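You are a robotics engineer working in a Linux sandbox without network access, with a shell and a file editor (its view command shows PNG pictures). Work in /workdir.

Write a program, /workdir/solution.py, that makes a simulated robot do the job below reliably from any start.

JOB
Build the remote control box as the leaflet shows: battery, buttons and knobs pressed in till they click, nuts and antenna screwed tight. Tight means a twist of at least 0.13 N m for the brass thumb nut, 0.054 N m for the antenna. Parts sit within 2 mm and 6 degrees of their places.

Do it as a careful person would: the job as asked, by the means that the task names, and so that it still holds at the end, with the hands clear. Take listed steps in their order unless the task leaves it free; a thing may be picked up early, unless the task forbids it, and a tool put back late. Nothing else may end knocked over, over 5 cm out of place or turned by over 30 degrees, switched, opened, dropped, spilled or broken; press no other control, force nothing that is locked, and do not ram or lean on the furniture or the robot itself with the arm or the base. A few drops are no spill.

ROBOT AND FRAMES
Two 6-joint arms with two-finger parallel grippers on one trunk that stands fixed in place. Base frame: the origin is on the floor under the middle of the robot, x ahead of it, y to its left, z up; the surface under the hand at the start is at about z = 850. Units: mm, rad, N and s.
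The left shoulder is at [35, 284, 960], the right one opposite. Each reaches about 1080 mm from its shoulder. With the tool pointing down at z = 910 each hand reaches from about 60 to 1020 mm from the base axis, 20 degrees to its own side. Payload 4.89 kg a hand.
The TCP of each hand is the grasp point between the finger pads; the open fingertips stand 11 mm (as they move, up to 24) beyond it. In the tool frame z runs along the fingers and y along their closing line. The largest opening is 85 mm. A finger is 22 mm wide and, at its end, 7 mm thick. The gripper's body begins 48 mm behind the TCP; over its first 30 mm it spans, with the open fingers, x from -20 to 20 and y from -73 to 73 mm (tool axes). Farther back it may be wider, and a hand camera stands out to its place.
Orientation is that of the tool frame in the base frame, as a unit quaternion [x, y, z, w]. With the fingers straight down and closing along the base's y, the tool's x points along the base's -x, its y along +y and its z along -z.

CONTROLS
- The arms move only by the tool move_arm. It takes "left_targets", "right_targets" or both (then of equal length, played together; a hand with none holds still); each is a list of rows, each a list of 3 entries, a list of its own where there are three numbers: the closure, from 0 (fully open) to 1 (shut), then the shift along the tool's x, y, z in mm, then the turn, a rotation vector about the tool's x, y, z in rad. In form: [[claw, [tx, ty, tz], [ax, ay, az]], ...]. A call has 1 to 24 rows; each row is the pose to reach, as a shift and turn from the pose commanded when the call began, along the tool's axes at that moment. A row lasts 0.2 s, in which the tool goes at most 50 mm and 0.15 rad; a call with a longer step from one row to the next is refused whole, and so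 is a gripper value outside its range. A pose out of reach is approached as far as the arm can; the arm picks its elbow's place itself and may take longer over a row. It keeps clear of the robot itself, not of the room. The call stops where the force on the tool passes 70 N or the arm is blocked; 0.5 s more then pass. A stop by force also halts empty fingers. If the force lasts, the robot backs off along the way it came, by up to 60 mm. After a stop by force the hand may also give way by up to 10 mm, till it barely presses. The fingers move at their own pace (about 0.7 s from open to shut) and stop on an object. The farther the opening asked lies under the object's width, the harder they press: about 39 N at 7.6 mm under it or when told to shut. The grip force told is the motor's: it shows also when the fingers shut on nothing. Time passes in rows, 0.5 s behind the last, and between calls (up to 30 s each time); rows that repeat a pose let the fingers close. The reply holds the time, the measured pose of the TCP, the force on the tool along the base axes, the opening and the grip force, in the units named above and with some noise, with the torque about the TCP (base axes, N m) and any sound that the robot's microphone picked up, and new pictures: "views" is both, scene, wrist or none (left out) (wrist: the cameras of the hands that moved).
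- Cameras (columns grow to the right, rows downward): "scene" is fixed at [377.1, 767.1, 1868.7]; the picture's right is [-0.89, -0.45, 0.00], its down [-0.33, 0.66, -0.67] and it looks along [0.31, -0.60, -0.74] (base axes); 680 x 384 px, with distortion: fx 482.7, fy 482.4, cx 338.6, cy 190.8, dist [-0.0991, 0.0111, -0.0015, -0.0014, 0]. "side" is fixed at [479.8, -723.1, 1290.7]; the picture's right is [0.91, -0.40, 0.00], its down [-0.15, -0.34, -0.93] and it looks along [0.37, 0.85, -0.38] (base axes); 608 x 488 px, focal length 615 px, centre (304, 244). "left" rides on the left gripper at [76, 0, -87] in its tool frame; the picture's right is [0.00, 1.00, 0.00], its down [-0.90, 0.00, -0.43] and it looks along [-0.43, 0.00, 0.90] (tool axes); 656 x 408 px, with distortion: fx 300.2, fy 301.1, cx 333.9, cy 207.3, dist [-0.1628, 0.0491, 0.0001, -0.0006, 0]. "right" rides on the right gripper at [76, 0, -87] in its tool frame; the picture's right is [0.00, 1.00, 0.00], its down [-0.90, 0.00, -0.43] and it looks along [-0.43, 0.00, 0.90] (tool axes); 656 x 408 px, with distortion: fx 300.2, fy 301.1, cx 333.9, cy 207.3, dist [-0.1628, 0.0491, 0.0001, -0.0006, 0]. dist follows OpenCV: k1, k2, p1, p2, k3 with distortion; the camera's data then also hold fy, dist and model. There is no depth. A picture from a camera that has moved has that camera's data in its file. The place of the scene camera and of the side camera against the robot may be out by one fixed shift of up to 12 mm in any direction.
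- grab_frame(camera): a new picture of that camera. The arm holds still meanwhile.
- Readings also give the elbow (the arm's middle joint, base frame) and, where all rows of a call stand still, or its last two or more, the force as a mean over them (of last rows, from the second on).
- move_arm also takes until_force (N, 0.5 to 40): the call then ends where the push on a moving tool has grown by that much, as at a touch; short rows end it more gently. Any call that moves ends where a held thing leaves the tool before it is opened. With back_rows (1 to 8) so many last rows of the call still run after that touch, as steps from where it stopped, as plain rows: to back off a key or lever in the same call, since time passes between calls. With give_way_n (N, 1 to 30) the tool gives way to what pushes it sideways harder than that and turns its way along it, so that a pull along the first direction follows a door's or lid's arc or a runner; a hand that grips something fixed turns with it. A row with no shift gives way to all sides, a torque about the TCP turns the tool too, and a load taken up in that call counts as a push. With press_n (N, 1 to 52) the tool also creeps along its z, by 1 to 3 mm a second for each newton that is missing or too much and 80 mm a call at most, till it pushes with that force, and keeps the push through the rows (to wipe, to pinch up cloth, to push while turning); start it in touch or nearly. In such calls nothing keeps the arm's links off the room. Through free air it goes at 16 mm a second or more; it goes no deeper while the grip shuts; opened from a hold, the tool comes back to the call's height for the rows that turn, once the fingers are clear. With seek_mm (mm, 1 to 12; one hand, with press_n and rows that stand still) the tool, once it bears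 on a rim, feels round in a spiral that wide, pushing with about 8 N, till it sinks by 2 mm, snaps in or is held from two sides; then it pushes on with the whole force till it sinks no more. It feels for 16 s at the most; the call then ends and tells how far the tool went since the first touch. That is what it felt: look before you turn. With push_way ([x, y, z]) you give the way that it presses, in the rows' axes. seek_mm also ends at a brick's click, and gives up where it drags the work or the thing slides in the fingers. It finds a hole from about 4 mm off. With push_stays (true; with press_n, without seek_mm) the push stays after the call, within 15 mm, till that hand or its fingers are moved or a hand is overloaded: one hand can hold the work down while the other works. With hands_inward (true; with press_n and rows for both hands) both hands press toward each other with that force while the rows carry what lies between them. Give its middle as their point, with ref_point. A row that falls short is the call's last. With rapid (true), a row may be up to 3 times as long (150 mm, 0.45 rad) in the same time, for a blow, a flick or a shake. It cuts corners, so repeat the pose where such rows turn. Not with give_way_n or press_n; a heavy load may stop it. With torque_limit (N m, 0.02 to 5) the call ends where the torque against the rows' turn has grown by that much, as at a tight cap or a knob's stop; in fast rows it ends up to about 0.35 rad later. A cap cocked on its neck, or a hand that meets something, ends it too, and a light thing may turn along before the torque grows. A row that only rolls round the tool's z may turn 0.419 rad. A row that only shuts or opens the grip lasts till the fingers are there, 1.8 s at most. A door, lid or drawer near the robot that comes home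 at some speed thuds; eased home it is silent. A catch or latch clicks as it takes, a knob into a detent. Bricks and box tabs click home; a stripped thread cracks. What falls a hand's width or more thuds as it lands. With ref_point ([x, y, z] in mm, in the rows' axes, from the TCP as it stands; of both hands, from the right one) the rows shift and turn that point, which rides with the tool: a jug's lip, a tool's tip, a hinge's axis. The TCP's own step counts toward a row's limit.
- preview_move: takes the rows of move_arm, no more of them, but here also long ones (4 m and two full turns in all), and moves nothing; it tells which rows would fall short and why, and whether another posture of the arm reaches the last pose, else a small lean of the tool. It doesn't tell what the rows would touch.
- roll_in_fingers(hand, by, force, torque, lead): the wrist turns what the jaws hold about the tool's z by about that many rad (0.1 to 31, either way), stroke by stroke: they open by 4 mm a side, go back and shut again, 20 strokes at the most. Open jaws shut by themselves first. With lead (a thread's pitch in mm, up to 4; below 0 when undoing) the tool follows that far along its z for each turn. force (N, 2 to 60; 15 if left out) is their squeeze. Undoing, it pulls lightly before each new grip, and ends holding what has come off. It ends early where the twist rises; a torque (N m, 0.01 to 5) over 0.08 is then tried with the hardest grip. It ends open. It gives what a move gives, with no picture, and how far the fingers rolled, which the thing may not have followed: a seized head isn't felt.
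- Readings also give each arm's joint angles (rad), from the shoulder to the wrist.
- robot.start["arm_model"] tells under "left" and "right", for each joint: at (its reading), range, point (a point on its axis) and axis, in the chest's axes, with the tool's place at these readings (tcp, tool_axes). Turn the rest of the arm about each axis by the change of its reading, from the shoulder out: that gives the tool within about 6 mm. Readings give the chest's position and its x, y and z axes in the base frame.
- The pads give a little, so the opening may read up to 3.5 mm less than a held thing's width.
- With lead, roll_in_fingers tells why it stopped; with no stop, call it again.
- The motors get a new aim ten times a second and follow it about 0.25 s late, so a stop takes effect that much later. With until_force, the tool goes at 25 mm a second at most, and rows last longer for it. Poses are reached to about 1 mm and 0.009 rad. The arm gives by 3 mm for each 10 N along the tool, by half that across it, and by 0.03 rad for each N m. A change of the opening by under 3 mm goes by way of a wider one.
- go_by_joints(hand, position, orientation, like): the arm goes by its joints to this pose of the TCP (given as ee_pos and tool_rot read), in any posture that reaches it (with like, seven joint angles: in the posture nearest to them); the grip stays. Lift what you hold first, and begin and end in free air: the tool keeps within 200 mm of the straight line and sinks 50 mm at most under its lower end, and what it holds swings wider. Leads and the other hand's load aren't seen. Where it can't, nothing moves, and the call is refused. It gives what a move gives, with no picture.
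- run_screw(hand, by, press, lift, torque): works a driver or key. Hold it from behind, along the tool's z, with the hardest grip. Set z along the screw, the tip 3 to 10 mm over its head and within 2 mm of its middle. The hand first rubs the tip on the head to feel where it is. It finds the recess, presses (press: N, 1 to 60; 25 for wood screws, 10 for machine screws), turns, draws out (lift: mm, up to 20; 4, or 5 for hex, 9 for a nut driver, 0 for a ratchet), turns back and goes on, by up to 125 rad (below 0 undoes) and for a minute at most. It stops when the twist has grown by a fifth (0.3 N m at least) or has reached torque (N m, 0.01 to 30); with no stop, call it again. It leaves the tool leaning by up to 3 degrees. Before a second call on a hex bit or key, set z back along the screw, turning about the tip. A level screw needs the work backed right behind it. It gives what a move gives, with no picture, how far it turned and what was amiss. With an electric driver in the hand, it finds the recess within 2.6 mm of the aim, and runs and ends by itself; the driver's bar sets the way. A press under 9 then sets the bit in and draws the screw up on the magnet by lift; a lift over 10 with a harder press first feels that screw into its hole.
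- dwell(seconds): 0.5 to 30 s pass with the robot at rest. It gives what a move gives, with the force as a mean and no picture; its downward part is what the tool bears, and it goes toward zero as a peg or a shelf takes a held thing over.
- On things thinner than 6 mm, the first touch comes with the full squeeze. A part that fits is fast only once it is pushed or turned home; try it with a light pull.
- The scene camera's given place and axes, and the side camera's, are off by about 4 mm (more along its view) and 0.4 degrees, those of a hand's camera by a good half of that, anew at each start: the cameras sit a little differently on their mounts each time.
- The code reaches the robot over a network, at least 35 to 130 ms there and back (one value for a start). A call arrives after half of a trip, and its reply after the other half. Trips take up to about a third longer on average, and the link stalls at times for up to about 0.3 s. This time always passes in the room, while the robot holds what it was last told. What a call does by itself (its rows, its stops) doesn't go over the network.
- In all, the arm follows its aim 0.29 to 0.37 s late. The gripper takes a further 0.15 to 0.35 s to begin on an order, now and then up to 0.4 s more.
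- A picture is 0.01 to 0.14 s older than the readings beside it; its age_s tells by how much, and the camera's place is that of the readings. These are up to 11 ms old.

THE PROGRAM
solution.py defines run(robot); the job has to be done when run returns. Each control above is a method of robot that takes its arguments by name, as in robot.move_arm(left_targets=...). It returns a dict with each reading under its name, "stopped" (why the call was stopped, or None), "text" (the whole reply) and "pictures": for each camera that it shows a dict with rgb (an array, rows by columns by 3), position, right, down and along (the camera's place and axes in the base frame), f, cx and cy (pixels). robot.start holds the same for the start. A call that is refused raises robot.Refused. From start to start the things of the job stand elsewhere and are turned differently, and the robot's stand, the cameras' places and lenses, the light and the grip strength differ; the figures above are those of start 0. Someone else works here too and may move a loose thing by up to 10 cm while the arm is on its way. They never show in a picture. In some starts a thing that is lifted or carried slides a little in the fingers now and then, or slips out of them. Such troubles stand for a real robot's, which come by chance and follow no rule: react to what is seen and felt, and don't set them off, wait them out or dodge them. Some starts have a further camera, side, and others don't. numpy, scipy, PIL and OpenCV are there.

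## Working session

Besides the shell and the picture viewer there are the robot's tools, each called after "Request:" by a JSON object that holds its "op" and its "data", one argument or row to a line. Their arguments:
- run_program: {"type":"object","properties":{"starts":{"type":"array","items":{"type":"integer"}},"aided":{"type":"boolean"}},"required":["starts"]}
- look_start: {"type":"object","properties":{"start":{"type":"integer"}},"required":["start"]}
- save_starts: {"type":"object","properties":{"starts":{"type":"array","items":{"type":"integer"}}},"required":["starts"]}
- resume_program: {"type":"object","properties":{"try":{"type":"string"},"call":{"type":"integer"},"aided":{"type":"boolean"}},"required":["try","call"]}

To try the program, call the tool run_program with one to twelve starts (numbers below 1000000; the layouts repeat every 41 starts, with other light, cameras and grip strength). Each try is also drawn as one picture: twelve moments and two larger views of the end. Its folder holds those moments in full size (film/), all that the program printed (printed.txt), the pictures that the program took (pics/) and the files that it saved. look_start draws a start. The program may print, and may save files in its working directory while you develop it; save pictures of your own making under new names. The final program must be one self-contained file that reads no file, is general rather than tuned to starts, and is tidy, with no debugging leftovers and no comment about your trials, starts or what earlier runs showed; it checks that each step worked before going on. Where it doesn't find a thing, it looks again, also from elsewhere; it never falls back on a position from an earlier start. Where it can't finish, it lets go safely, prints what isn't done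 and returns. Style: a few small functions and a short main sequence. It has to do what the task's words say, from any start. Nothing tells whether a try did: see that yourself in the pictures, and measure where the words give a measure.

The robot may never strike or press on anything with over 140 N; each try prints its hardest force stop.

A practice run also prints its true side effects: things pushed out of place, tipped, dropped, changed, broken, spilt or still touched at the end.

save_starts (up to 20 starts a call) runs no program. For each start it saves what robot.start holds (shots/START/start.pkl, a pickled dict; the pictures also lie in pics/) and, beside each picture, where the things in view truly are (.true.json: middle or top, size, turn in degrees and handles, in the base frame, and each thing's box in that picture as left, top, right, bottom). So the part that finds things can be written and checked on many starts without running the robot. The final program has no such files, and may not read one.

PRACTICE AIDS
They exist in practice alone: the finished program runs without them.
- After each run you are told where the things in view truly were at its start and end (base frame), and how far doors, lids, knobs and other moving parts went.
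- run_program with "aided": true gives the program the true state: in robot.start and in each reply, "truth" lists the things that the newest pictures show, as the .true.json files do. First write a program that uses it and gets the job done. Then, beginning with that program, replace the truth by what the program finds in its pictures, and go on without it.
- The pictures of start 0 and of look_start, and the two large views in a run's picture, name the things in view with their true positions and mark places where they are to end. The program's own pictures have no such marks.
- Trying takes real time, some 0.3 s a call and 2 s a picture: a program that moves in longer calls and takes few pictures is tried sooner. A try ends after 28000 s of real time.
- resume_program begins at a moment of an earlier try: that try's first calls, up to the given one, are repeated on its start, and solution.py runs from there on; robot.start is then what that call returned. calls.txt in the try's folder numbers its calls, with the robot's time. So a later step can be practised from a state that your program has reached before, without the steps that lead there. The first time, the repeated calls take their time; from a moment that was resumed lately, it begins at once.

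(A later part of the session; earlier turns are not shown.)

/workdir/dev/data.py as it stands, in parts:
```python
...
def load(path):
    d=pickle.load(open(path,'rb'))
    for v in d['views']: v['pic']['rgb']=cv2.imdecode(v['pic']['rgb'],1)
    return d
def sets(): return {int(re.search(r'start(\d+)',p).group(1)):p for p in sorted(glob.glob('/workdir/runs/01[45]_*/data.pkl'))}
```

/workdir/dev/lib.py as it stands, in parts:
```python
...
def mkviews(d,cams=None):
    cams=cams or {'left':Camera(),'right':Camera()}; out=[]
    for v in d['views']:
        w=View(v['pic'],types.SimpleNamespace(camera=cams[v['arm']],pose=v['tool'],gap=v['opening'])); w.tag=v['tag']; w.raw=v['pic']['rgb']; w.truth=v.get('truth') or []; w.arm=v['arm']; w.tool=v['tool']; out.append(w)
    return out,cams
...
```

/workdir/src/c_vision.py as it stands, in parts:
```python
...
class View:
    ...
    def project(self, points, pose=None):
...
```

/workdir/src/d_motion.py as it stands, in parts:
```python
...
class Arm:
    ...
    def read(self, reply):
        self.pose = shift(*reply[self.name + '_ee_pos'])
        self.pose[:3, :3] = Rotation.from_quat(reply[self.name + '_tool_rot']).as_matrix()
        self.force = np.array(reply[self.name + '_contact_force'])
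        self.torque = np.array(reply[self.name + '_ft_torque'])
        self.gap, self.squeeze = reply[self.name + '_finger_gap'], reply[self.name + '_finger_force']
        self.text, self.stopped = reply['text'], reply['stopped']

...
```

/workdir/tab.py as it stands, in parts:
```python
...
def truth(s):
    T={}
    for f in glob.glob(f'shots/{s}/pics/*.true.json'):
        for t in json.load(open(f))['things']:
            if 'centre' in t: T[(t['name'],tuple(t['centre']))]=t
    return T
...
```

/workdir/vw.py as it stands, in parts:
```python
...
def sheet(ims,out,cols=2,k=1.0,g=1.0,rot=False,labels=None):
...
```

```bash
cd /workdir && cat src/d_motion.py; cat dev/lib.py dev/data.py dev/mock.py dev/ds1.py tab.py vw.py
```

```text
# ---------------------------------------------------------------- keeping clear

def tip_length(opening):
    """How far the fingertips stand beyond the TCP."""
    return np.sqrt(57 ** 2 - (opening / 2 - 5) ** 2) - 32


def finger_points(opening):
    """Points on the outside of both fingers, in the tool frame."""
    points = []
    for back in np.arange(0, 49, 4):
        thickness = np.interp(back, [0, 5, 48], [7, 12.5, 30.5])
        outline = [(x, 1) for x in np.linspace(-11, 11, 7)] + list(grid([-11, 11], [0, 0.35, 0.7]))
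        points += [(x, side * (opening / 2 + share * thickness), tip_length(opening) - back)
                   for x, share in outline for side in (-1, 1)]
    return np.array(points)


def body_points(opening):
    """Points on the gripper's body, its camera and the flange, in the tool frame."""
    half = max(63, opening / 2 + 31)
    return np.vstack([grid(np.linspace(-20, 20, 4), np.linspace(-half, half, 11), [-28 - opening / 6]),
                      grid([-20, 20], np.linspace(-half, half, 9), [-55, -78]),
                      grid(np.linspace(35, 102, 6), np.linspace(-25, 25, 4), [-72, -98, -125]),
                      lathe((42, -85), (42, -115), (55, -145), (55, -190))])


class Room:
    """A height map of all that the hands must not touch."""
    CORNER = np.array([100, -900])
    MARGINS = [(1, 7), (3, 11), (8, 20)]

    def __init__(self):
        self.fixed = np.full((1400, 1800), TABLE, np.float32)
        self.update([])

    def add(self, heights, thing):
        for _, corners in SHAPES[thing.kind]:
            if np.ptp(corners[:, 2]) == 0:
                continue
            corners = apply(thing.pose, corners) - [*self.CORNER, 0]
            low, high = np.clip([corners.min(0)[:2], corners.max(0)[:2] + 2], 0, heights.shape).astype(int)
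            x, y = np.mgrid[low[0]:high[0], low[1]:high[1]]
            top, bottom = np.full(x.shape, np.inf), np.full(x.shape, -np.inf)
            for a, b, c, d in np.unique(ConvexHull(corners).equations.round(5), axis=0):
                level = -(a * x + b * y + d) / (c or 1e-6)
                top, bottom = (np.minimum(top, level), bottom) if c >= 0 else (top, np.maximum(bottom, level))
            heights[x, y] = np.maximum(heights[x, y], np.where(top >= bottom, top, 0))

    def update(self, things):
        heights = self.fixed.copy()
        for thing in things:
            self.add(heights, thing)
        self.maps, grown = {}, 0
        for margin in sorted(np.ravel(self.MARGINS)):
            size = 2 * (margin - grown) + 1
            heights = cv2.dilate(heights, cv2.getStructuringElement(cv2.MORPH_ELLIPSE, (size, size)))
            self.maps[margin], grown = heights, margin

    def above(self, points, margin):
        """Height of the points over all that stands within the margin."""
        cells = np.clip(np.rint(points[..., :2]).astype(int) - self.CORNER, 0, np.subtract(self.fixed.shape, 1))
        return points[..., 2] - self.maps[margin][cells[..., 0], cells[..., 1]]

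    def clearance(self, arm, poses, opening):
        """For each tool pose 0 if the hand would touch something, else 1 (barely clear) to 3 (well clear)."""
        fingers = apply(poses, finger_points(opening))
        body = np.concatenate([apply(poses, body_points(opening)), arm.wrist_points(poses)], axis=-2)
        return sum((self.above(fingers, near).min(-1) > 0.7) & (self.above(body, far).min(-1) > far)
                   for near, far in self.MARGINS)


# ---------------------------------------------------------------- the arms

class Arm:
    """One arm with its gripper and camera. It keeps track of the commanded pose, called the aim."""

    def __init__(self, robot, name, room):
        self.robot, self.name, self.room = robot, name, room
        self.side = 1 if name == 'left' else -1
        self.base = np.add(robot.start['chest position'], robot.start['arm_model'][name]['point'][0])
        self.camera = Camera()
        self.read(robot.start)
        self.aim, self.opening, self.load = self.pose, 85.0, np.zeros((0, 3))

    def read(self, reply):
        self.pose = shift(*reply[self.name + '_ee_pos'])
        self.pose[:3, :3] = Rotation.from_quat(reply[self.name + '_tool_rot']).as_matrix()
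        self.force = np.array(reply[self.name + '_contact_force'])
        self.torque = np.array(reply[self.name + '_ft_torque'])
        self.gap, self.squeeze = reply[self.name + '_finger_gap'], reply[self.name + '_finger_force']
        self.text, self.stopped = reply['text'], reply['stopped']

    def wrist(self, place, along):
        """The wrist's centre, the axis of its middle joint and the normal of the arm's plane."""
        centre = place - 242 * along
        out = (centre - self.base)[..., :2]
        swing = np.arctan2(out[..., 1], out[..., 0]) + self.side * np.arcsin(134 / np.maximum(distance(out, 0), 134))
        normal = np.stack([-np.sin(swing), np.cos(swing), 0 * swing], -1)
        return centre, unit(np.cross(along, normal)), normal

    def wrist_points(self, poses):
        centre, axis, normal = self.wrist(place_of(poses), poses[..., :3, 2])
        joints = np.stack([centre, centre - 100 * axis, centre - 100 * axis + 134 * self.side * normal], -2)
        ball = lathe((30, -55), (65, -20))[::2]
        return (joints[..., None, :] + ball).reshape(*joints.shape[:-2], -1, 3)

    def stretch(self, place, along):
        """Distance from the shoulder to the forearm's end."""
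        centre, axis, normal = self.wrist(place, along)
        return distance(centre - 100 * axis + 134 * self.side * normal, self.base)

    def roll(self, poses):
        """Angle of the last joint."""
        _, axis, _ = self.wrist(place_of(poses), poses[..., :3, 2])
        return np.degrees(np.arctan2((axis * poses[..., :3, 1]).sum(-1), -(axis * poses[..., :3, 0]).sum(-1)))

    def reaches(self, poses):
        stretch = self.stretch(place_of(poses), poses[..., :3, 2])
        return (stretch < 803) & (stretch > 280) & (np.abs(self.roll(poses)) < 163)

    def posed(self, place, along, roll):
        """The tool pose with this direction and roll, drawn toward the shoulder until it is in reach."""
        while self.stretch(place, along) > 805:
            place = place - 2 * unit((place - self.base) * [1, 1, 0])
        _, axis, _ = self.wrist(place, along)
        x = -(turn(roll * along)[:3, :3] @ axis)
        pose = shift(*place)
        pose[:3, :3] = np.column_stack([x, np.cross(along, x), along])
        return pose

    def line(self, start, goal, step=42):
        """Poses along a straight line, with the last joint kept away from its stops."""
        ends = np.array([[*place_of(p), *p[:3, 2], self.roll(p)] for p in (start, goal)])
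        count = max(1, int(np.ceil(distance(*ends[:, :3]) / step)))
        while True:
            path = [self.posed(v[:3], unit(v[3:6]), v[6]) for v in np.linspace(*ends, count + 1)[1:-1]] + [goal]
            steps = np.linalg.inv([start] + path[:-1]) @ path
            if distance(rotation_of(steps), 0).max() < 8.3 and distance(place_of(steps), 0).max() < 48:
                return path
            count += 1

    def play(self, poses, **options):
        """Run through the poses, one a row. Returns whether the last was reached."""
        for first in range(0, len(poses), 24):
            chunk = np.array(poses[first:first + 24])
            steps = np.linalg.inv(self.aim) @ chunk
            rows, last = [], np.zeros(3)
            for move, angles in zip(place_of(steps), np.radians(rotation_of(steps))):
                last = angles - 2 * np.pi * unit(angles) if distance(angles, last) > np.pi else angles
                rows.append([1 - self.opening / 85, move.tolist(), last.tolist()])
            self.read(self.robot.move_arm(**{self.name + '_targets': rows}, **options))
            self.aim = chunk[-1].copy()
            if distance(rotation_of(np.linalg.inv(self.aim) @ self.pose), 0) > 1.5:
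                self.aim = self.pose.copy()
            if self.stopped or 'press_n' in options or 'out of reach' in self.text:
                self.aim[:3, 3] = place_of(self.pose)
                return False
        return True

    def move(self, *poses):
        """Move through free air along straight lines."""
        path = [p for start, goal in zip([self.aim, *poses], poses) for p in self.line(start, goal)]
        if not self.play(path):
            raise Trouble(f'the {self.name} arm was stopped: {self.stopped or "out of reach"}')
        error = place_of(self.pose) - place_of(self.aim)
        self.aim[:3, 3] += error * (0.8 if distance(error, 0) > 1.5 else 0.25)

    def grip(self, opening):
        self.opening = float(np.clip(opening, 0, 85))
        self.play([self.aim])

    def lifted(self, pose, height):
        place = place_of(pose) + UP * max(0, height - pose[2, 3])
        return self.posed(place, pose[:3, 2], self.roll(pose))

    def is_clear(self, path):
        path = np.array(path)
        points = apply(path, np.vstack([finger_points(self.opening)[:26], self.load]))
        return self.room.above(points, 11).min() > 10 and self.room.clearance(self, path, self.opening).min() == 3

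    def travel(self, goal):
        """Go to the goal on the lowest way that is well clear of everything."""
        lowest = max(self.aim[2, 3], goal[2, 3])
        for climb, detour in sorted(grid(range(0, 200, 20), [0, 100, 200]).tolist(), key=lambda way: 2 * way[0] + way[1]):
            ends = [self.lifted(pose, lowest + climb) for pose in (self.aim, goal)]
            back = [shift(*detour * self.room.front) @ pose for pose in ends] if detour else []
            corners = [ends[0], *[self.lifted(pose, 0) for pose in back], ends[1]]
            if self.is_clear([p for a, b in zip(corners, corners[1:]) for p in [a] + self.line(a, b, 12)]):
                corners = [p for p in corners if min(np.abs(p - self.aim).max(), np.abs(p - goal).max()) > 0.1]
                return self.move(*corners, goal)
        raise Trouble('no clear way')

    def heading(self, point):
        return np.degrees(np.arctan2(*(point - self.base)[1::-1]))

    def viewpoint(self, point, standoff, roll):
        """A pose that points the tool at the point, as steeply as the arm can."""
        for lean, aside, more in sorted(grid(range(0, 61, 5), [0, -40, 40], range(0, 200, 25)).tolist(),
                                        key=lambda way: way[0] + abs(way[1]) / 4 + way[2] / 2):
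            facing = spin(self.heading(point) + aside) @ pitch(-lean) @ spin(roll - aside) @ DOWN
            pose = shift(*point) @ facing @ shift(z=-standoff - more)
            if self.reaches(pose) and self.is_clear([pose]):
                return pose
        raise Trouble('no place to look from')

    def look(self):
        return View(self.robot.grab_frame(camera=self.name)['pictures'][self.name], self)

    def look_at(self, point, standoff, rolls):
        views = []
        for roll in sorted(rolls, key=lambda roll: abs(roll + self.roll(self.aim))):
            self.travel(self.viewpoint(point, standoff, roll))
            views.append(self.look())
        return views

    def park(self):
        goal = shift(450, 470 * self.side, 1120) @ DOWN
        if distance(place_of(self.pose), place_of(goal)) > 20:
            self.travel(goal)
import sys,glob,types,time; sys.path[:0]=['/workdir/dev','/workdir']
from data import *; from vw import sheet
for f in sorted(glob.glob('/workdir/src/*.py')): exec(compile(open(f).read(),f,'exec'))
np.set_printoptions(precision=2,suppress=True,linewidth=200)
def mkviews(d,cams=None):
    cams=cams or {'left':Camera(),'right':Camera()}; out=[]
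    for v in d['views']:
        w=View(v['pic'],types.SimpleNamespace(camera=cams[v['arm']],pose=v['tool'],gap=v['opening'])); w.tag=v['tag']; w.raw=v['pic']['rgb']; w.truth=v.get('truth') or []; w.arm=v['arm']; w.tool=v['tool']; out.append(w)
    return out,cams
def draw(view,items,k=2,box=None,g=0.7,masked=True,found=False):
    im=(255*(view.raw/255.)**g).astype(np.uint8); im=cv2.resize(im,None,fx=k,fy=k,interpolation=cv2.INTER_CUBIC)
    e=cv2.Canny(cv2.resize(view.free*255,None,fx=k,fy=k),50,100)>0; im[e]=(0,255,255)
    allp=[]
    for kind,pose in items:
        P,N,X,W,M=find_edges(kind,pose,view,3,masked)
        U=view.project(apply(pose,P)); allp.append(U)
        for u,x,w,m in zip(U,X,W,M):
            q=w*np.exp(-(m/1.3)**2)
            cv2.circle(im,tuple((((x if found else u)+.5)*k*16-8).astype(int)),14,(255,int(255*q),0) if q<0.6 else (0,255,0),-1,cv2.LINE_AA,4)
    if box:
        c=view.project(apply(items[0][1],[[0,0,8]]))[0]
        im=cv2.getRectSubPix(im,(int(box[0]*k),int(box[1]*k)),tuple(map(float,c*k)))
    return im
def tpose(t,z0):
    return shift(*t['centre'])@spin(t['yaw'])@shift(z=-z0)
import pickle,glob,cv2,numpy as np,re
def load(path):
    d=pickle.load(open(path,'rb'))
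    for v in d['views']: v['pic']['rgb']=cv2.imdecode(v['pic']['rgb'],1)
    return d
def sets(): return {int(re.search(r'start(\d+)',p).group(1)):p for p in sorted(glob.glob('/workdir/runs/01[45]_*/data.pkl'))}
"""Kinematics-only stand-in for the robot."""
import pickle, numpy as np
from scipy.spatial.transform import Rotation as Rot
class Refused(Exception): pass
class Mock:
    Refused=Refused
    def __init__(s,start):
        s.start=pickle.load(open(f'/workdir/shots/{start}/start.pkl','rb')); s.clock=0; s.T={}; s.gap={}; s.calls=0; s.pics=0
        for n in ('left','right'):
            T=np.eye(4); T[:3,3]=s.start[n+'_ee_pos']; T[:3,:3]=Rot.from_quat(s.start[n+'_tool_rot']).as_matrix(); s.T[n]=T; s.gap[n]=85
    def reply(s,stopped=None,text=''):
        r=dict(clock=round(s.clock,1),stopped=stopped,text=text)
        for n,T in s.T.items():
            r.update({n+'_ee_pos':T[:3,3].tolist(),n+'_tool_rot':Rot.from_matrix(T[:3,:3]).as_quat().tolist(),n+'_contact_force':[0,0,0],n+'_ft_torque':[0,0,0],n+'_finger_gap':s.gap[n],n+'_finger_force':0})
        return r
    def move_arm(s,left_targets=None,right_targets=None,**k):
        s.calls+=1
        for n,rows in (('left',left_targets),('right',right_targets)):
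            if rows is None: continue
            assert 1<=len(rows)<=24
            T0=s.T[n]; last=np.eye(4); m=3 if k.get('rapid') else 1
            for c,t,w in rows:
                assert 0<=c<=1
                D=np.eye(4); D[:3,3]=t; D[:3,:3]=Rot.from_rotvec(w).as_matrix()
                E=np.linalg.inv(last)@D; a=Rot.from_matrix(E[:3,:3]).as_rotvec()
                assert np.linalg.norm(E[:3,3])<=50*m,('step',E[:3,3])
                assert np.linalg.norm(a)<=0.15*m or (np.linalg.norm(a[:2])<1e-3 and abs(a[2])<0.419),('turn',a)
                last=D; s.clock+=0.2
            s.T[n]=T0@last; s.gap[n]=85*(1-c); s.clock+=0.7
        return s.reply()
    def grab_frame(s,camera):
        s.pics+=1
        return dict(pictures={camera:dict(s.start['pictures'][camera])},text='',truth=[])
import pickle, time
LOG=open('log.txt','w')
def log(*a): print(*a,file=LOG,flush=True)
DATA=[]
class Thing:
    def __init__(s,kind,pose): s.kind,s.pose=kind,pose
class Camera: pass
class Spy:
    def __init__(s,robot): s.r=robot; s.start=robot.start; s.truth={}
    def move_arm(s,**k): s.last=s.r.move_arm(**k); return s.last
    def grab_frame(s,**k):
        s.last=s.r.grab_frame(**k)
        for t in s.last.get('truth',[]):
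            if 'centre' in t: s.truth[(t['name'],tuple(np.round(np.array(t['centre']))))]=t
        return s.last
TAG=['']
class View:
    def __init__(s,pic,arm):
        DATA.append(dict(tag=TAG[0],pic=pic,arm=arm.name,tool=arm.pose.copy(),opening=arm.gap,truth=arm.robot.last.get('truth')))
SHAPES={'bench':[(None,grid([-312,312],[-92,92],[0,9])),(None,np.vstack([grid([-230,255],[102,300],[0]),grid([-230,255],[290,300],[267])])),(None,grid([-265,265],[320,600],[0,355])),
  (None,grid([-95,95],[-58,58],[0,63])),(None,grid([-500,-355],[-70,50],[0,65])),(None,grid([-340,-100],[-160,100],[0,60])),(None,lathe((10,0),(10,75),at=(285,2)))]}
CASES=@CASES@
def run(robot):
    robot=Spy(robot); room=Room()
    key=tuple(round(v) for v in robot.start['left_ee_pos']); cx,cy,yaw,parts=CASES[key]
    C=shift(cx,cy,850)@spin(yaw); room.front=-C[:3,1]
    room.add(room.fixed,Thing('bench',C)); room.update([])
    L,R=Arm(robot,'left',room),Arm(robot,'right',room)
    def at(*p): return apply(C,[p])[0]
    try:
        R.park()
        TAG[0]='caseL'; L.look_at(at(0,0,30),130,[-50,0,50])
        TAG[0]='panelfar'; L.look_at(at(-210,-20,25),190,[0])
        TAG[0]='panel'; L.look_at(np.array([p for n,p in parts if 'panel' in n][0])-[0,0,8],120,[-50,0,50])
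        L.park()
        TAG[0]='caseR'; R.look_at(at(0,0,30),130,[-50,0,50])
        TAG[0]='survey'
        for p in ((200,-30),(380,-30),(350,160)): R.look_at(at(*p,10),200,[0])
        for n,p in parts:
            if 'panel' in n: continue
            TAG[0]=(n,p)
            try: R.look_at(np.array(p),90,[-45,45])
            except Trouble as e: log(n,p,e)
        R.park()
    finally:
        log('views',len(DATA))
        for d in DATA: d['pic']['rgb']=cv2.imencode('.png',d['pic']['rgb'])[1]
        pickle.dump(dict(views=DATA,case=C),open('data.pkl','wb'))
import json,glob,sys,pickle
KEEP=['button','nut','knob','battery','antenna','panel','case','project']
def truth(s):
    T={}
    for f in glob.glob(f'shots/{s}/pics/*.true.json'):
        for t in json.load(open(f))['things']:
            if 'centre' in t: T[(t['name'],tuple(t['centre']))]=t
    return T
if __name__=='__main__':
  for s in map(int,sys.argv[1:]):
    T=truth(s)
    d=pickle.load(open(f'shots/{s}/start.pkl','rb'))
    print('==',s,'L',[int(v) for v in d['left_ee_pos']],'R',[int(v) for v in d['right_ee_pos']],'side' in d['pictures'])
    print('; '.join(f"{t['name'].replace(' push button','').replace('brass thumb ','').replace('encoder ','').replace('nine-volt ','').replace('green project ','').replace('front ','').replace('control ','')} {','.join(str(int(x)) for x in t['centre'])}"+(f" y{int(t['yaw'])}" if any(k in t['name'] for k in ['panel','case','project','batt','anten']) else '')+(f" t{t['tilt']}" if t.get('tilt') else '') for k,t in sorted(T.items()) if any(k in t['name'] for k in KEEP)))
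import cv2,sys,numpy as np
def crop(f,x0,y0,x1,y1,k,out,g=1.0):
    im=cv2.imread(f)[y0:y1,x0:x1]
    if g!=1: im=(255*(im/255.)**g).astype(np.uint8)
    cv2.imwrite(out,cv2.resize(im,None,fx=k,fy=k,interpolation=cv2.INTER_CUBIC))
if __name__=='__main__':
    a=sys.argv
    crop(a[1],*map(int,a[2:6]),float(a[6]),a[7],float(a[8]) if len(a)>8 else 1)
def sheet(ims,out,cols=2,k=1.0,g=1.0,rot=False,labels=None):
    ims=[np.ascontiguousarray(i[::-1,::-1]) if rot else i for i in ims]
    ims=[cv2.resize((255*(i/255.)**g).astype(np.uint8),None,fx=k,fy=k,interpolation=cv2.INTER_CUBIC) for i in ims]
    h=max(i.shape[0] for i in ims); w=max(i.shape[1] for i in ims)
    rows=(len(ims)+cols-1)//cols
    S=np.zeros((rows*h,cols*w,3),np.uint8)
    for n,i in enumerate(ims):
        i=np.ascontiguousarray(i)
        if labels: cv2.putText(i,str(labels[n]),(3,14),0,0.5,(255,0,255),1)
        S[n//cols*h:n//cols*h+i.shape[0],n%cols*w:n%cols*w+i.shape[1]]=i
    cv2.imwrite(out,S[:,:,::-1])
```

View /workdir/start0/pics/000_scene.png

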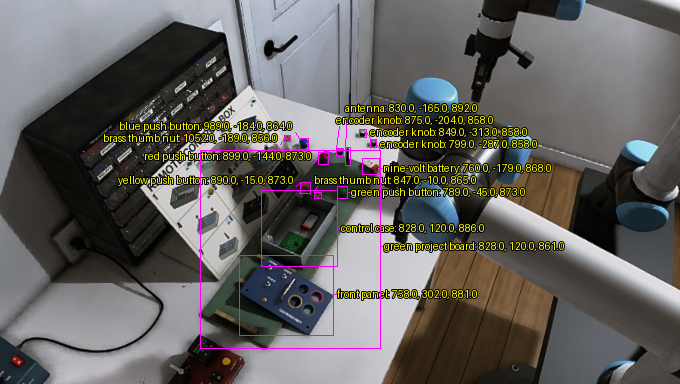

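```bash
cd /workdir && cat dev/shape.py dev/base1.py; python -c "
import json
d=json.load(open('shots/0/pics/000_scene.true.json'))
for t in d['things']: print(t)
"; ls dev runs; python tab.py 0 3 4 8 14 15 21 22 27 30
```

```text
exec(open('/workdir/dev/lib.py').read())
def shape_fit(kind,obs,fixz=(),prior=0.3,apply_to=()):
    """obs: list of (pose, view). prints bounding-box corrections per piece"""
    keep=SHAPES[kind]; col=[i for i,(c,p) in enumerate(keep) if c]
    A={i:[] for i in col}
    for pose,view in obs:
        P,N,X,W,M=find_edges(kind,pose,view,2.5)
        eye=place_of(np.linalg.inv(pose)@view.pose)
        idx=[i for i in col if not(is_flat(keep[i][1]) and unit(eye-keep[i][1][0])[2]<0.2)]
        ids=np.concatenate([np.full(len(p),i)[view.sees(view.project(apply(pose,p)))] for i,(c,p,o) in zip(idx,outline(kind,pose,view))])
        U=view.project(apply(pose,P)); J=np.stack([((view.project(apply(pose,P+0.01*e))-U)*N).sum(1)/0.01 for e in np.eye(3)],1)
        for i in col:
            k=ids==i; c=keep[i][1]; lo,hi=c.min(0),c.max(0); u=np.where(hi>lo,(P[k]-lo)/np.maximum(hi-lo,1e-9),0.5)
            A[i].append(np.c_[J[k]*(1-u),J[k]*u,M[k],W[k]**2/(1+M[k]**2)])
    out={}
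    for i in col:
        a=np.vstack(A[i]); J,m,w=a[:,:6],a[:,6],a[:,7]
        pr=np.full(6,prior); 
        if i in fixz: pr[[2,5]]=1e9
        H=J.T*w@J+np.diag(pr); x=np.linalg.solve(H,J.T*w@m); c=keep[i][1]; lo,hi=c.min(0),c.max(0)
        nlo,nhi=lo+x[:3],hi+x[3:]
        if hi[2]==lo[2]: nlo[2]=nhi[2]=(nlo[2]+nhi[2])/2
        out[i]=(nlo,nhi)
        if i in apply_to: keep[i]=(keep[i][0],nlo+np.where(hi>lo,(c-lo)/np.maximum(hi-lo,1e-9),0.5)*(nhi-nlo))
    solids.cache_clear()
    return out
def show(kind,out):
    for i,(lo,hi) in out.items(): print(' ',i,SHAPES[kind][i][0],'lo',lo,'hi',hi,'mid',(lo+hi)[:2]/2,'half',(hi-lo)[:2]/2)
import numpy as np, cv2, pickle
from scipy.spatial.transform import Rotation as Rot
np.set_printoptions(precision=2,suppress=True,linewidth=200)
DOWN = np.diag([-1.0, 1.0, -1.0]); UP=np.array([0,0,1.])
CAM = np.array([76.0, 0, -87])
LOG=open('log.txt','w')
def log(*a): print(*a,file=LOG,flush=True)
def rz(a): return Rot.from_euler('z', a, degrees=True).as_matrix()
def ry(a): return Rot.from_euler('y', a, degrees=True).as_matrix()
def rx(a): return Rot.from_euler('x', a, degrees=True).as_matrix()
def tool(yaw,pitch=0): return rz(yaw)@ry(-pitch)@DOWN
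def extra(r): return ' | '.join(l for l in r['text'].split('\n') if not l.startswith(('left_','right_','chest','clock','left joints','right joints','truth')))
def tip(g): return 11+np.sqrt(57**2-(g/2-5)**2)-43
class Arm:
    def __init__(s, robot, name):
        s.robot, s.name = robot, name
        s.take(robot.start); s.sync()
        s.claw = 1.0 if robot.start[name+'_finger_force']>5 else max(0,1-s.gap/85)
    def sync(s): s.cp,s.cR=s.p.copy(),s.R.copy()
    def take(s, r):
        s.r = r
        s.p = np.array(r[s.name+'_ee_pos'], float)
        s.R = Rot.from_quat(r[s.name+'_tool_rot']).as_matrix()
        s.f = np.array(r[s.name+'_contact_force']); s.gap = r[s.name+'_finger_gap']; s.t=np.array(r[s.name+'_ft_torque'])
        return r
    def say(s,tag): log(tag,'t',s.r['clock'],'p',s.p,'rv',np.degrees(Rot.from_matrix(s.R@DOWN.T).as_rotvec()).round(1),'f',s.f,'tq',s.t,'gap',s.gap,s.r[s.name+'_finger_force'],extra(s.r).replace('the force on the tool changed by as much as was asked; the commanded pose now lies on the row\'s line, as far along as the tool got','FORCE'))
    def call(s, rows, **kw):
        return s.take(s.robot.move_arm(**{s.name+'_targets': rows}, **kw))
    def go(s, p, R=None, step=45, turn=0.14, hold=0, **kw):
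        R = s.cR if R is None else R
        while True:
            d = s.cR.T @ (np.asarray(p, float) - s.cp); w = Rot.from_matrix(s.cR.T @ R).as_rotvec()
            n = int(max(1, np.ceil(np.linalg.norm(d)/step), np.ceil(np.linalg.norm(w)/turn))); m=min(n,24)
            rows=[[s.claw, (d*k/n).tolist(), (w*k/n).tolist()] for k in range(1, m+1)]
            r = s.call((rows+rows[-1:]*hold)[:24], **kw)
            if 'out of reach' in r['text']: s.say('SHORT'); raise RuntimeError('short')
            if r['stopped']: s.sync(); return r
            s.cp=s.cp+s.cR@d*m/n; s.cR=s.cR@Rot.from_rotvec(w*m/n).as_matrix()
            if m==n: return r
    def fine(s,p,R=None):
        s.go(p,R); e=s.p-s.cp
        if np.linalg.norm(e)>1.2: s.cp=s.cp+0.7*e; s.go(p)
    def probe(s,T,offs,z0,depth=9):
        for o in offs:
            q=T+np.array([*o,0])
            s.go(q+z0*UP); keep=s.cp.copy(); cR=s.cR.copy()
            s.go(q+(z0-depth)*UP,step=3); log(' probe',o,'at',s.p-T,'f',s.f,extra(s.r))
            s.go(keep)
    def still(s,n=1,**kw): return s.call([[s.claw,[0,0,0],[0,0,0]]]*n,**kw)
    def grip(s,gap):
        s.claw=float(np.clip(1-gap/85,0,1)); s.still(1)
    def look(s):
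        r=s.robot.grab_frame(camera=s.name); s.truth=r.get('truth'); return r['pictures'][s.name]
    def view(s, target, dist, yaw=0, pitch=0):
        R = tool(yaw,pitch)
        al = R @ np.array([-0.43, 0, 0.903])
        s.go(np.asarray(target) - al*dist - R @ CAM, R,hold=1)
        return s.look()
    def pick(s,p,R,opening):
        p=np.array(p,float); s.claw=1-opening/85
        s.go([s.cp[0],s.cp[1],max(s.cp[2],990)]); s.go([p[0],p[1],990],R); s.fine(p+15*UP); s.go(p); s.grip(0); s.say('gripped'); s.go([p[0],p[1],990])
    def pickn(s,name,near,h,R,opening):
        s.claw=1-opening/85; s.go([s.cp[0],s.cp[1],max(s.cp[2],990)])
        t=None
        for i in range(3):
            s.go([near[0],near[1],960],R); s.look()
            t=min([t for t in s.truth if name in t['name']],key=lambda t:np.hypot(*(np.array(t['centre'][:2])-near)))
            if np.hypot(*(np.array(t['centre'][:2])-near))<3: break
            near=np.array(t['centre'][:2])
        p=np.array([*t['centre'][:2],t['foot_top_z'][0]+h]); s.fine(p+15*UP); s.go(p); s.grip(0); s.say('gripped'); s.go([p[0],p[1],990])
    def profile(s,dz,n,fmax):
        for i in range(n):
            s.go(s.cp-dz*UP); s.say(' ')
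            if s.f[2]>fmax: break
def tr(a,*names,near=None):
    a.look()
    for t in a.truth:
        if any(n in t['name'] for n in names) and (near is None or np.linalg.norm(np.array(t['centre'][:2])-near[:2])<25): log('   truth',t['name'],t['centre'],t['yaw'],t['tilt'],t['foot_top_z'])
{'name': 'front panel', 'centre': [758.0, 302.0, 881.0], 'size': [190.0, 116.0, 39.0], 'yaw': -2.0, 'tilt': 12, 'foot_top_z': [841.0, 921.0], 'box': [239, 255, 333, 335]}
{'name': 'nine-volt battery', 'centre': [760.0, -179.0, 868.0], 'size': [48.0, 26.0, 18.0], 'yaw': -19.0, 'tilt': 0, 'foot_top_z': [859.0, 876.0], 'box': [362, 158, 379, 174]}
{'name': 'brass thumb nut', 'centre': [1052.0, -189.0, 856.0], 'size': [20.0, 20.0, 12.0], 'yaw': 122.0, 'tilt': 0, 'foot_top_z': [850.0, 862.0], 'box': [284, 135, 290, 141]}
{'name': 'brass thumb nut', 'centre': [847.0, -10.0, 865.0], 'size': [20.0, 20.0, 12.0], 'yaw': -79.0, 'tilt': 0, 'foot_top_z': [859.0, 871.0], 'box': [314, 192, 321, 198]}
{'name': 'green push button', 'centre': [789.0, -45.0, 873.0], 'size': [28.0, 28.0, 28.0], 'yaw': -4.0, 'tilt': 0, 'foot_top_z': [859.0, 887.0], 'box': [337, 186, 347, 198]}
{'name': 'yellow push button', 'centre': [890.0, -15.0, 873.0], 'size': [28.0, 28.0, 28.0], 'yaw': -90.0, 'tilt': 0, 'foot_top_z': [859.0, 887.0], 'box': [300, 182, 310, 193]}
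{'name': 'red push button', 'centre': [899.0, -144.0, 873.0], 'size': [28.0, 28.0, 28.0], 'yaw': -165.0, 'tilt': 0, 'foot_top_z': [859.0, 887.0], 'box': [318, 152, 328, 164]}
{'name': 'blue push button', 'centre': [989.0, -184.0, 864.0], 'size': [28.0, 28.0, 28.0], 'yaw': 25.0, 'tilt': 0, 'foot_top_z': [850.0, 878.0], 'box': [299, 138, 308, 149]}
{'name': 'encoder knob', 'centre': [849.0, -313.0, 858.0], 'size': [20.0, 20.0, 16.0], 'yaw': 49.0, 'tilt': 0, 'foot_top_z': [850.0, 866.0], 'box': [359, 129, 366, 137]}
{'name': 'encoder knob', 'centre': [799.0, -287.0, 858.0], 'size': [20.0, 20.0, 16.0], 'yaw': 163.0, 'tilt': 0, 'foot_top_z': [850.0, 866.0], 'box': [370, 139, 376, 147]}
{'name': 'encoder knob', 'centre': [875.0, -204.0, 858.0], 'size': [20.0, 20.0, 16.0], 'yaw': -4.0, 'tilt': 0, 'foot_top_z': [850.0, 866.0], 'box': [336, 148, 343, 156]}
{'name': 'antenna', 'centre': [830.0, -165.0, 892.0], 'size': [15.0, 15.0, 65.0], 'yaw': -90.0, 'tilt': 0, 'foot_top_z': [859.0, 924.0], 'box': [345, 147, 350, 165]}
{'name': 'control case', 'centre': [828.0, 120.0, 886.0], 'size': [190.0, 116.0, 54.0], 'yaw': -90.0, 'tilt': 0, 'foot_top_z': [859.0, 913.0], 'box': [261, 190, 337, 266]}
{'name': 'green project board', 'centre': [828.0, 120.0, 861.0], 'size': [624.0, 184.0, 23.0], 'yaw': -90.0, 'tilt': 0, 'foot_top_z': [850.0, 873.0], 'box': [200, 150, 380, 348]}
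dev:
base0.py
base1.py
camx.py
data.py
ds1.py
lib.py
mock.py
poses.pkl
reach.py
shape.py
sift.pkl

runs:
002_start1
004_start21
005_start33
006_start10
006_start22
006_start33
006_start39
007_start33
008_start33
009_start33
010_start33
011_start33
012_start33
013_start0
013_start13
013_start14
013_start15
013_start21
013_start22
013_start27
013_start3
013_start30
013_start31
013_start4
013_start8
014_start30
015_start0
015_start14
015_start15
015_start21
015_start22
015_start27
015_start3
015_start4
015_start8
== 0 L [524, 197, 1159] R [510, -231, 1195] True
antenna 830,-165,892 y-90; blue 989,-184,864; nut 847,-10,865; nut 1052,-189,856; case 828,120,886 y-90; knob 799,-287,858; knob 849,-313,858; knob 875,-204,858; panel 758,302,881 y-2 t12; board 828,120,861 y-90; green 789,-45,873; battery 760,-179,868 y-19; red 899,-144,873; yellow 890,-15,873
== 3 L [473, 22, 1163] R [496, -448, 1109] True
antenna 541,-279,892 y-135; blue 551,-369,863 t83; nut 600,-133,865; nut 677,-188,865; knob 428,-310,858; knob 464,-335,858; knob 719,-443,858; panel 890,72,884 y-135; green 664,-350,864; battery 554,-225,868 y121; red 503,-373,864; yellow 570,-469,864
== 4 L [447, 156, 1201] R [512, -225, 1200] True
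antenna 612,-138,892 y-135; blue 495,-142,864; nut 528,-193,856; nut 718,-222,856; knob 676,-229,860 t86; knob 693,-289,858; knob 714,-138,867; panel 928,272,882 y-159 t10; green 570,-218,864; battery 578,-86,868 y-131; red 632,-28,873; yellow 736,-87,873
== 8 L [540, 148, 1112] R [494, -264, 1107] True
antenna 612,-279,892 y-135; blue 582,-306,864; nut 651,-175,865; nut 769,-406,856; case 812,-76,886 y-135; knob 655,-239,867; knob 667,-392,858; knob 698,-335,862 t27; panel 916,136,881 y-100 t8; board 812,-76,861 y-135; green 689,-286,873; battery 533,-256,864 y-30 t25; red 725,-251,873; yellow 561,-402,864
== 14 L [523, 199, 1203] R [510, -230, 1177] True
antenna 647,-173,892 y-135; blue 721,-89,873; nut 641,-112,865; nut 690,-124,865; knob 630,-211,858; knob 720,-162,867; knob 982,70,867; panel 957,236,881 y-55 t10; green 789,-308,864; battery 550,-204,859 y86; red 736,-344,864; yellow 692,-49,873
== 15 L [471, 46, 1120] R [597, -520, 1106] True
antenna 576,-315,892 y-135; blue 726,-463,864; nut 497,-351,856; nut 591,-377,859 t50; knob 551,-342,862 t25; knob 652,-424,858; knob 677,-360,858; panel 885,88,883 y121 t12; green 627,-196,873; battery 540,-279,868 y-37; red 636,-256,873; yellow 725,-251,873
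== 21 L [538, 153, 1176] R [502, -247, 1186] True
antenna 780,-215,892 y-90; blue 838,-336,864; nut 804,-284,856; nut 878,-188,858 t19; case 778,70,886 y-90; knob 714,-147,867; knob 922,-170,858; knob 966,-193,858; panel 778,280,884 y-90; board 778,70,861 y-90; green 845,-264,863 t83; battery 720,-202,868 y-86; red 792,-114,873; yellow 840,-65,873
== 22 L [525, 196, 1184] R [531, -313, 1143] True
antenna 680,-215,892 y-90; battery pack 691,462,896 y-90; blue 902,-193,864; nut 618,-70,865; nut 640,-318,856; case 678,70,886 y-90; knob 599,-264,860 t90; knob 654,-61,867; knob 768,-295,858; panel 678,280,884 y-90; board 678,70,861 y-90; green 613,-112,873; battery 628,-180,868 y10; red 850,-188,864; sweep button 637,458,883; yellow 717,-115,873
== 27 L [540, 148, 1156] R [500, -340, 1179] True
antenna 682,-279,892 y-135; blue 665,-236,873; nut 764,-138,865; nut 771,-406,856; knob 663,-386,858; knob 716,-324,867; knob 765,-222,867; panel 1031,72,884 y-135; green 791,-260,873; battery 585,-325,859 y-95; red 828,-210,873; yellow 834,-392,864
== 30 L [460, 111, 1163] R [554, -392, 1129] True
antenna 612,-138,892 y-135; blue 597,-283,864; nut 673,-226,856; nut 727,-249,856; knob 539,-173,858; knob 625,-72,867; knob 716,-30,867; panel 960,214,884 y-135; green 672,-93,873; battery 539,-105,867 y39 t21; red 692,-316,864; yellow 733,-78,873
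```

```bash
cd /workdir && cat > /tmp/a.py <<'E'
exec(open('/workdir/dev/lib.py').read())
P=pickle.load(open('dev/poses.pkl','rb')); print({k:list(v.keys()) if isinstance(v,dict) else type(v) for k,v in P.items()})
d=load(sets()[8])
V,c=mkviews(d)
for v in V: print(v.tag, len(v.truth))
print(V[-1].truth[:3])
sheet([v.raw for v in V if v.tag=='survey']+[v.raw for v in V if isinstance(v.tag,tuple)][:3],'v/a.png',cols=2,k=1,g=0.7,rot=True)
E
python /tmp/a.py
```

```text
{30: ['P', 'C', 'cams'], 0: ['P', 'C', 'cams'], 14: ['P', 'C', 'cams'], 15: ['P', 'C', 'cams'], 21: ['P', 'C', 'cams'], 22: ['P', 'C', 'cams'], 27: ['P', 'C', 'cams'], 3: ['P', 'C', 'cams'], 4: ['P', 'C', 'cams'], 8: ['P', 'C', 'cams']}
caseL 16
caseL 16
caseL 16
panelfar 16
panel 16
panel 16
panel 16
caseR 16
caseR 16
caseR 16
survey 16
survey 15
survey 16
('brass thumb nut', [769.0, -406.0, 856.0]) 16
('brass thumb nut', [769.0, -406.0, 856.0]) 16
('yellow push button', [561.0, -402.0, 864.0]) 16
('yellow push button', [561.0, -402.0, 864.0]) 16
('encoder knob', [667.0, -392.0, 858.0]) 16
('encoder knob', [667.0, -392.0, 858.0]) 16
('encoder knob', [698.0, -335.0, 862.0]) 16
('encoder knob', [698.0, -335.0, 862.0]) 16
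('blue push button', [582.0, -306.0, 864.0]) 16
('blue push button', [582.0, -306.0, 864.0]) 16
('green push button', [689.0, -286.0, 873.0]) 16
('green push button', [689.0, -286.0, 873.0]) 16
('antenna', [612.0, -279.0, 892.0]) 16
('antenna', [612.0, -279.0, 892.0]) 16
('nine-volt battery', [533.0, -256.0, 864.0]) 15
('nine-volt battery', [533.0, -256.0, 864.0]) 15
('red push button', [725.0, -251.0, 873.0]) 16
('red push button', [725.0, -251.0, 873.0]) 16
('encoder knob', [655.0, -239.0, 867.0]) 16
('encoder knob', [655.0, -239.0, 867.0]) 16
('brass thumb nut', [651.0, -175.0, 865.0]) 16
('brass thumb nut', [651.0, -175.0, 865.0]) 16
[{'name': 'front panel', 'centre': [916.0, 136.0, 881.0], 'size': [190.0, 116.0, 39.0], 'yaw': -100.0, 'tilt': 8, 'foot_top_z': [847.0, 915.0]}, {'name': 'nine-volt battery', 'centre': [533.0, -256.0, 864.0], 'size': [48.0, 26.0, 18.0], 'yaw': -30.0, 'tilt': 25, 'foot_top_z': [850.0, 878.0]}, {'name': 'brass thumb nut', 'centre': [769.0, -406.0, 856.0], 'size': [20.0, 20.0, 12.0], 'yaw': -152.0, 'tilt': 0, 'foot_top_z': [850.0, 862.0]}]
```

View /workdir/v/a.png

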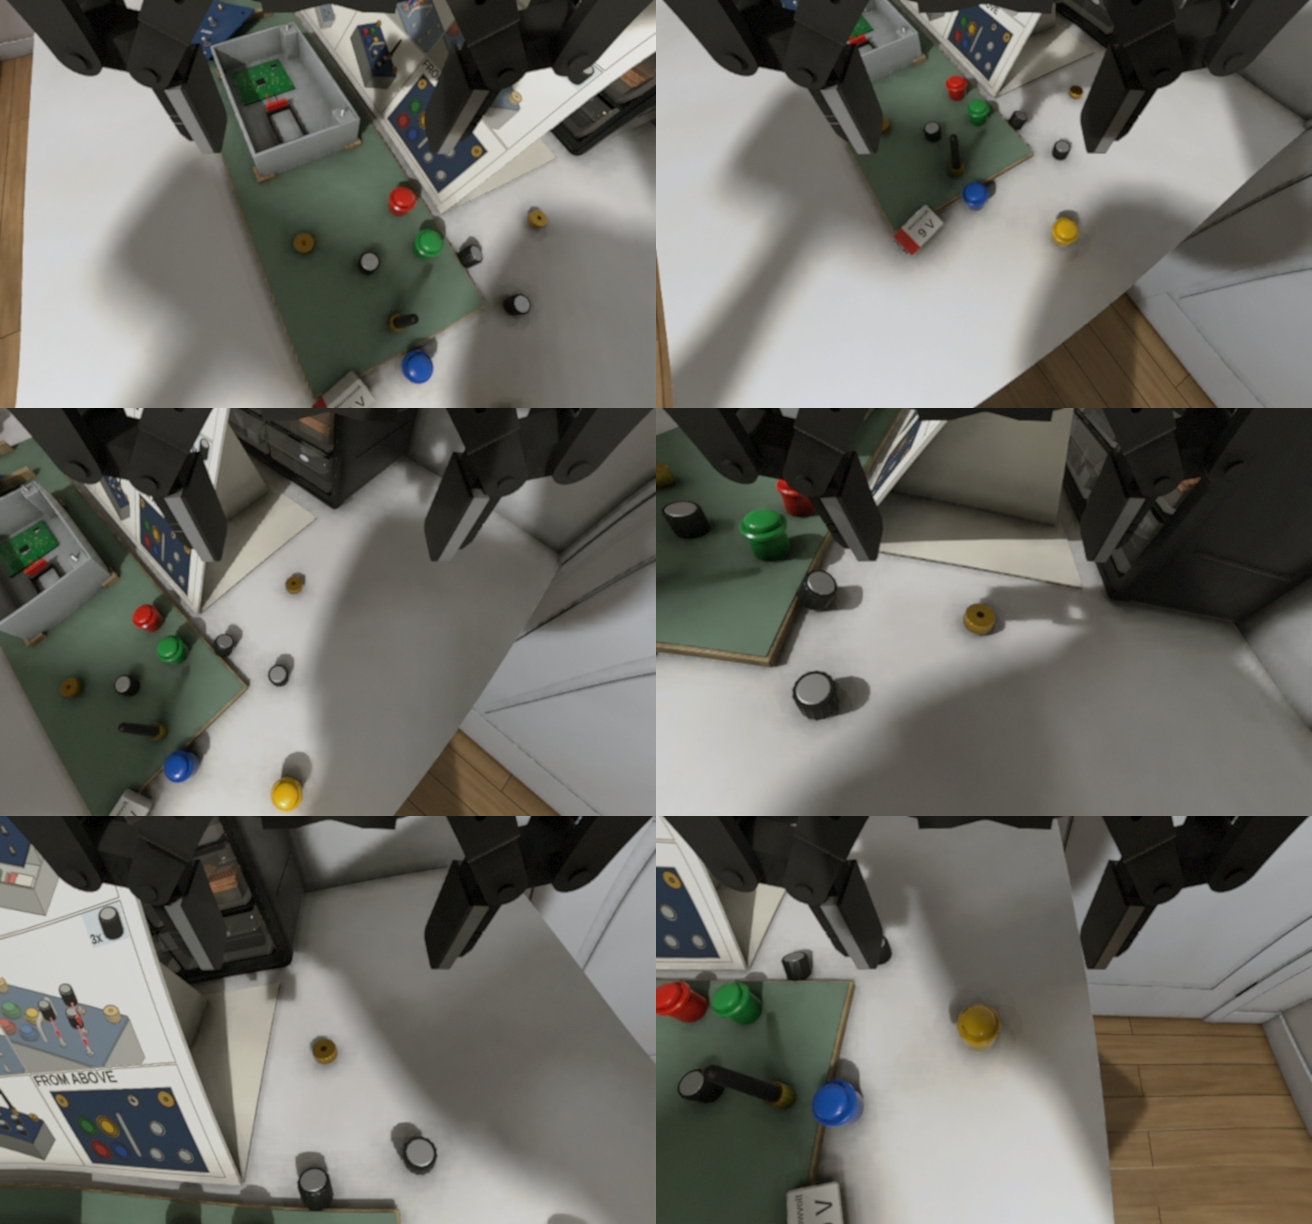

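```bash
cd /workdir && cat > /tmp/a.py <<'E'
exec(open('/workdir/dev/lib.py').read())
P=pickle.load(open('dev/poses.pkl','rb'))
print(P[8])
ims=[];lab=[]
for s in (8,0,15,4,3,22):
    d=load(sets()[s]); V,c=mkviews(d)
    for v in V:
        if isinstance(v.tag,tuple) and any(k in v.tag[0] for k in ('knob','nut','battery','antenna')) and s in (15,4,22):
            u=v.project(np.array([v.tag[1]]))[0]
            ims.append(cv2.getRectSubPix(v.raw,(100,100),tuple(map(float,u)))); lab.append(s)
sheet(ims,'v/a.png',cols=7,k=2,g=0.7,rot=True,labels=lab)
E
python /tmp/a.py
```

```text
{'P': array([[ -0.17,   0.98,  -0.1 , 917.25],
       [ -0.98,  -0.16,   0.11, 135.83],
       [  0.09,   0.12,   0.99, 870.14],
       [  0.  ,   0.  ,   0.  ,   1.  ]]), 'C': array([[ -0.71,   0.71,  -0.  , 811.44],
       [ -0.71,  -0.71,   0.  , -75.6 ],
       [  0.  ,   0.  ,   1.  , 850.  ],
       [  0.  ,   0.  ,   0.  ,   1.  ]]), 'cams': {'left': (array([ 1.29, -1.3 , -1.1 , -0.16, -0.11,  0.19]), array([[  822.66,   -25.43,     1.5 ,   183.71,  3255.79,   364.6 ],
       [  -25.43,   568.95,   150.39, -2468.51,  -154.79,   -22.87],
       [    1.5 ,   150.39,   190.3 ,  -677.65,   -11.95,    10.43],
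       [  183.71, -2468.51,  -677.65, 11184.06,  1023.47,     4.05],
       [ 3255.79,  -154.79,   -11.95,  1023.47, 13134.03,  1620.25],
       [  364.6 ,   -22.87,    10.43,     4.05,  1620.25,   573.6 ]])), 'right': (array([ 1.89, -0.75, -1.61, -0.06, -0.05, -0.04]), array([[  399.34,   -13.59,   -22.79,    41.69,  1654.51,   198.13],
       [  -13.59,   412.06,     2.16, -1672.38,   -72.03,   -30.85],
       [  -22.79,     2.16,   149.53,    16.96,  -113.63,   -23.72],
       [   41.69, -1672.38,    16.96,  6955.72,   247.6 ,   123.08],
       [ 1654.51,   -72.03,  -113.63,   247.6 ,  6980.26,   868.02],
       [  198.13,   -30.85,   -23.72,   123.08,   868.02,   147.12]]))}}
```

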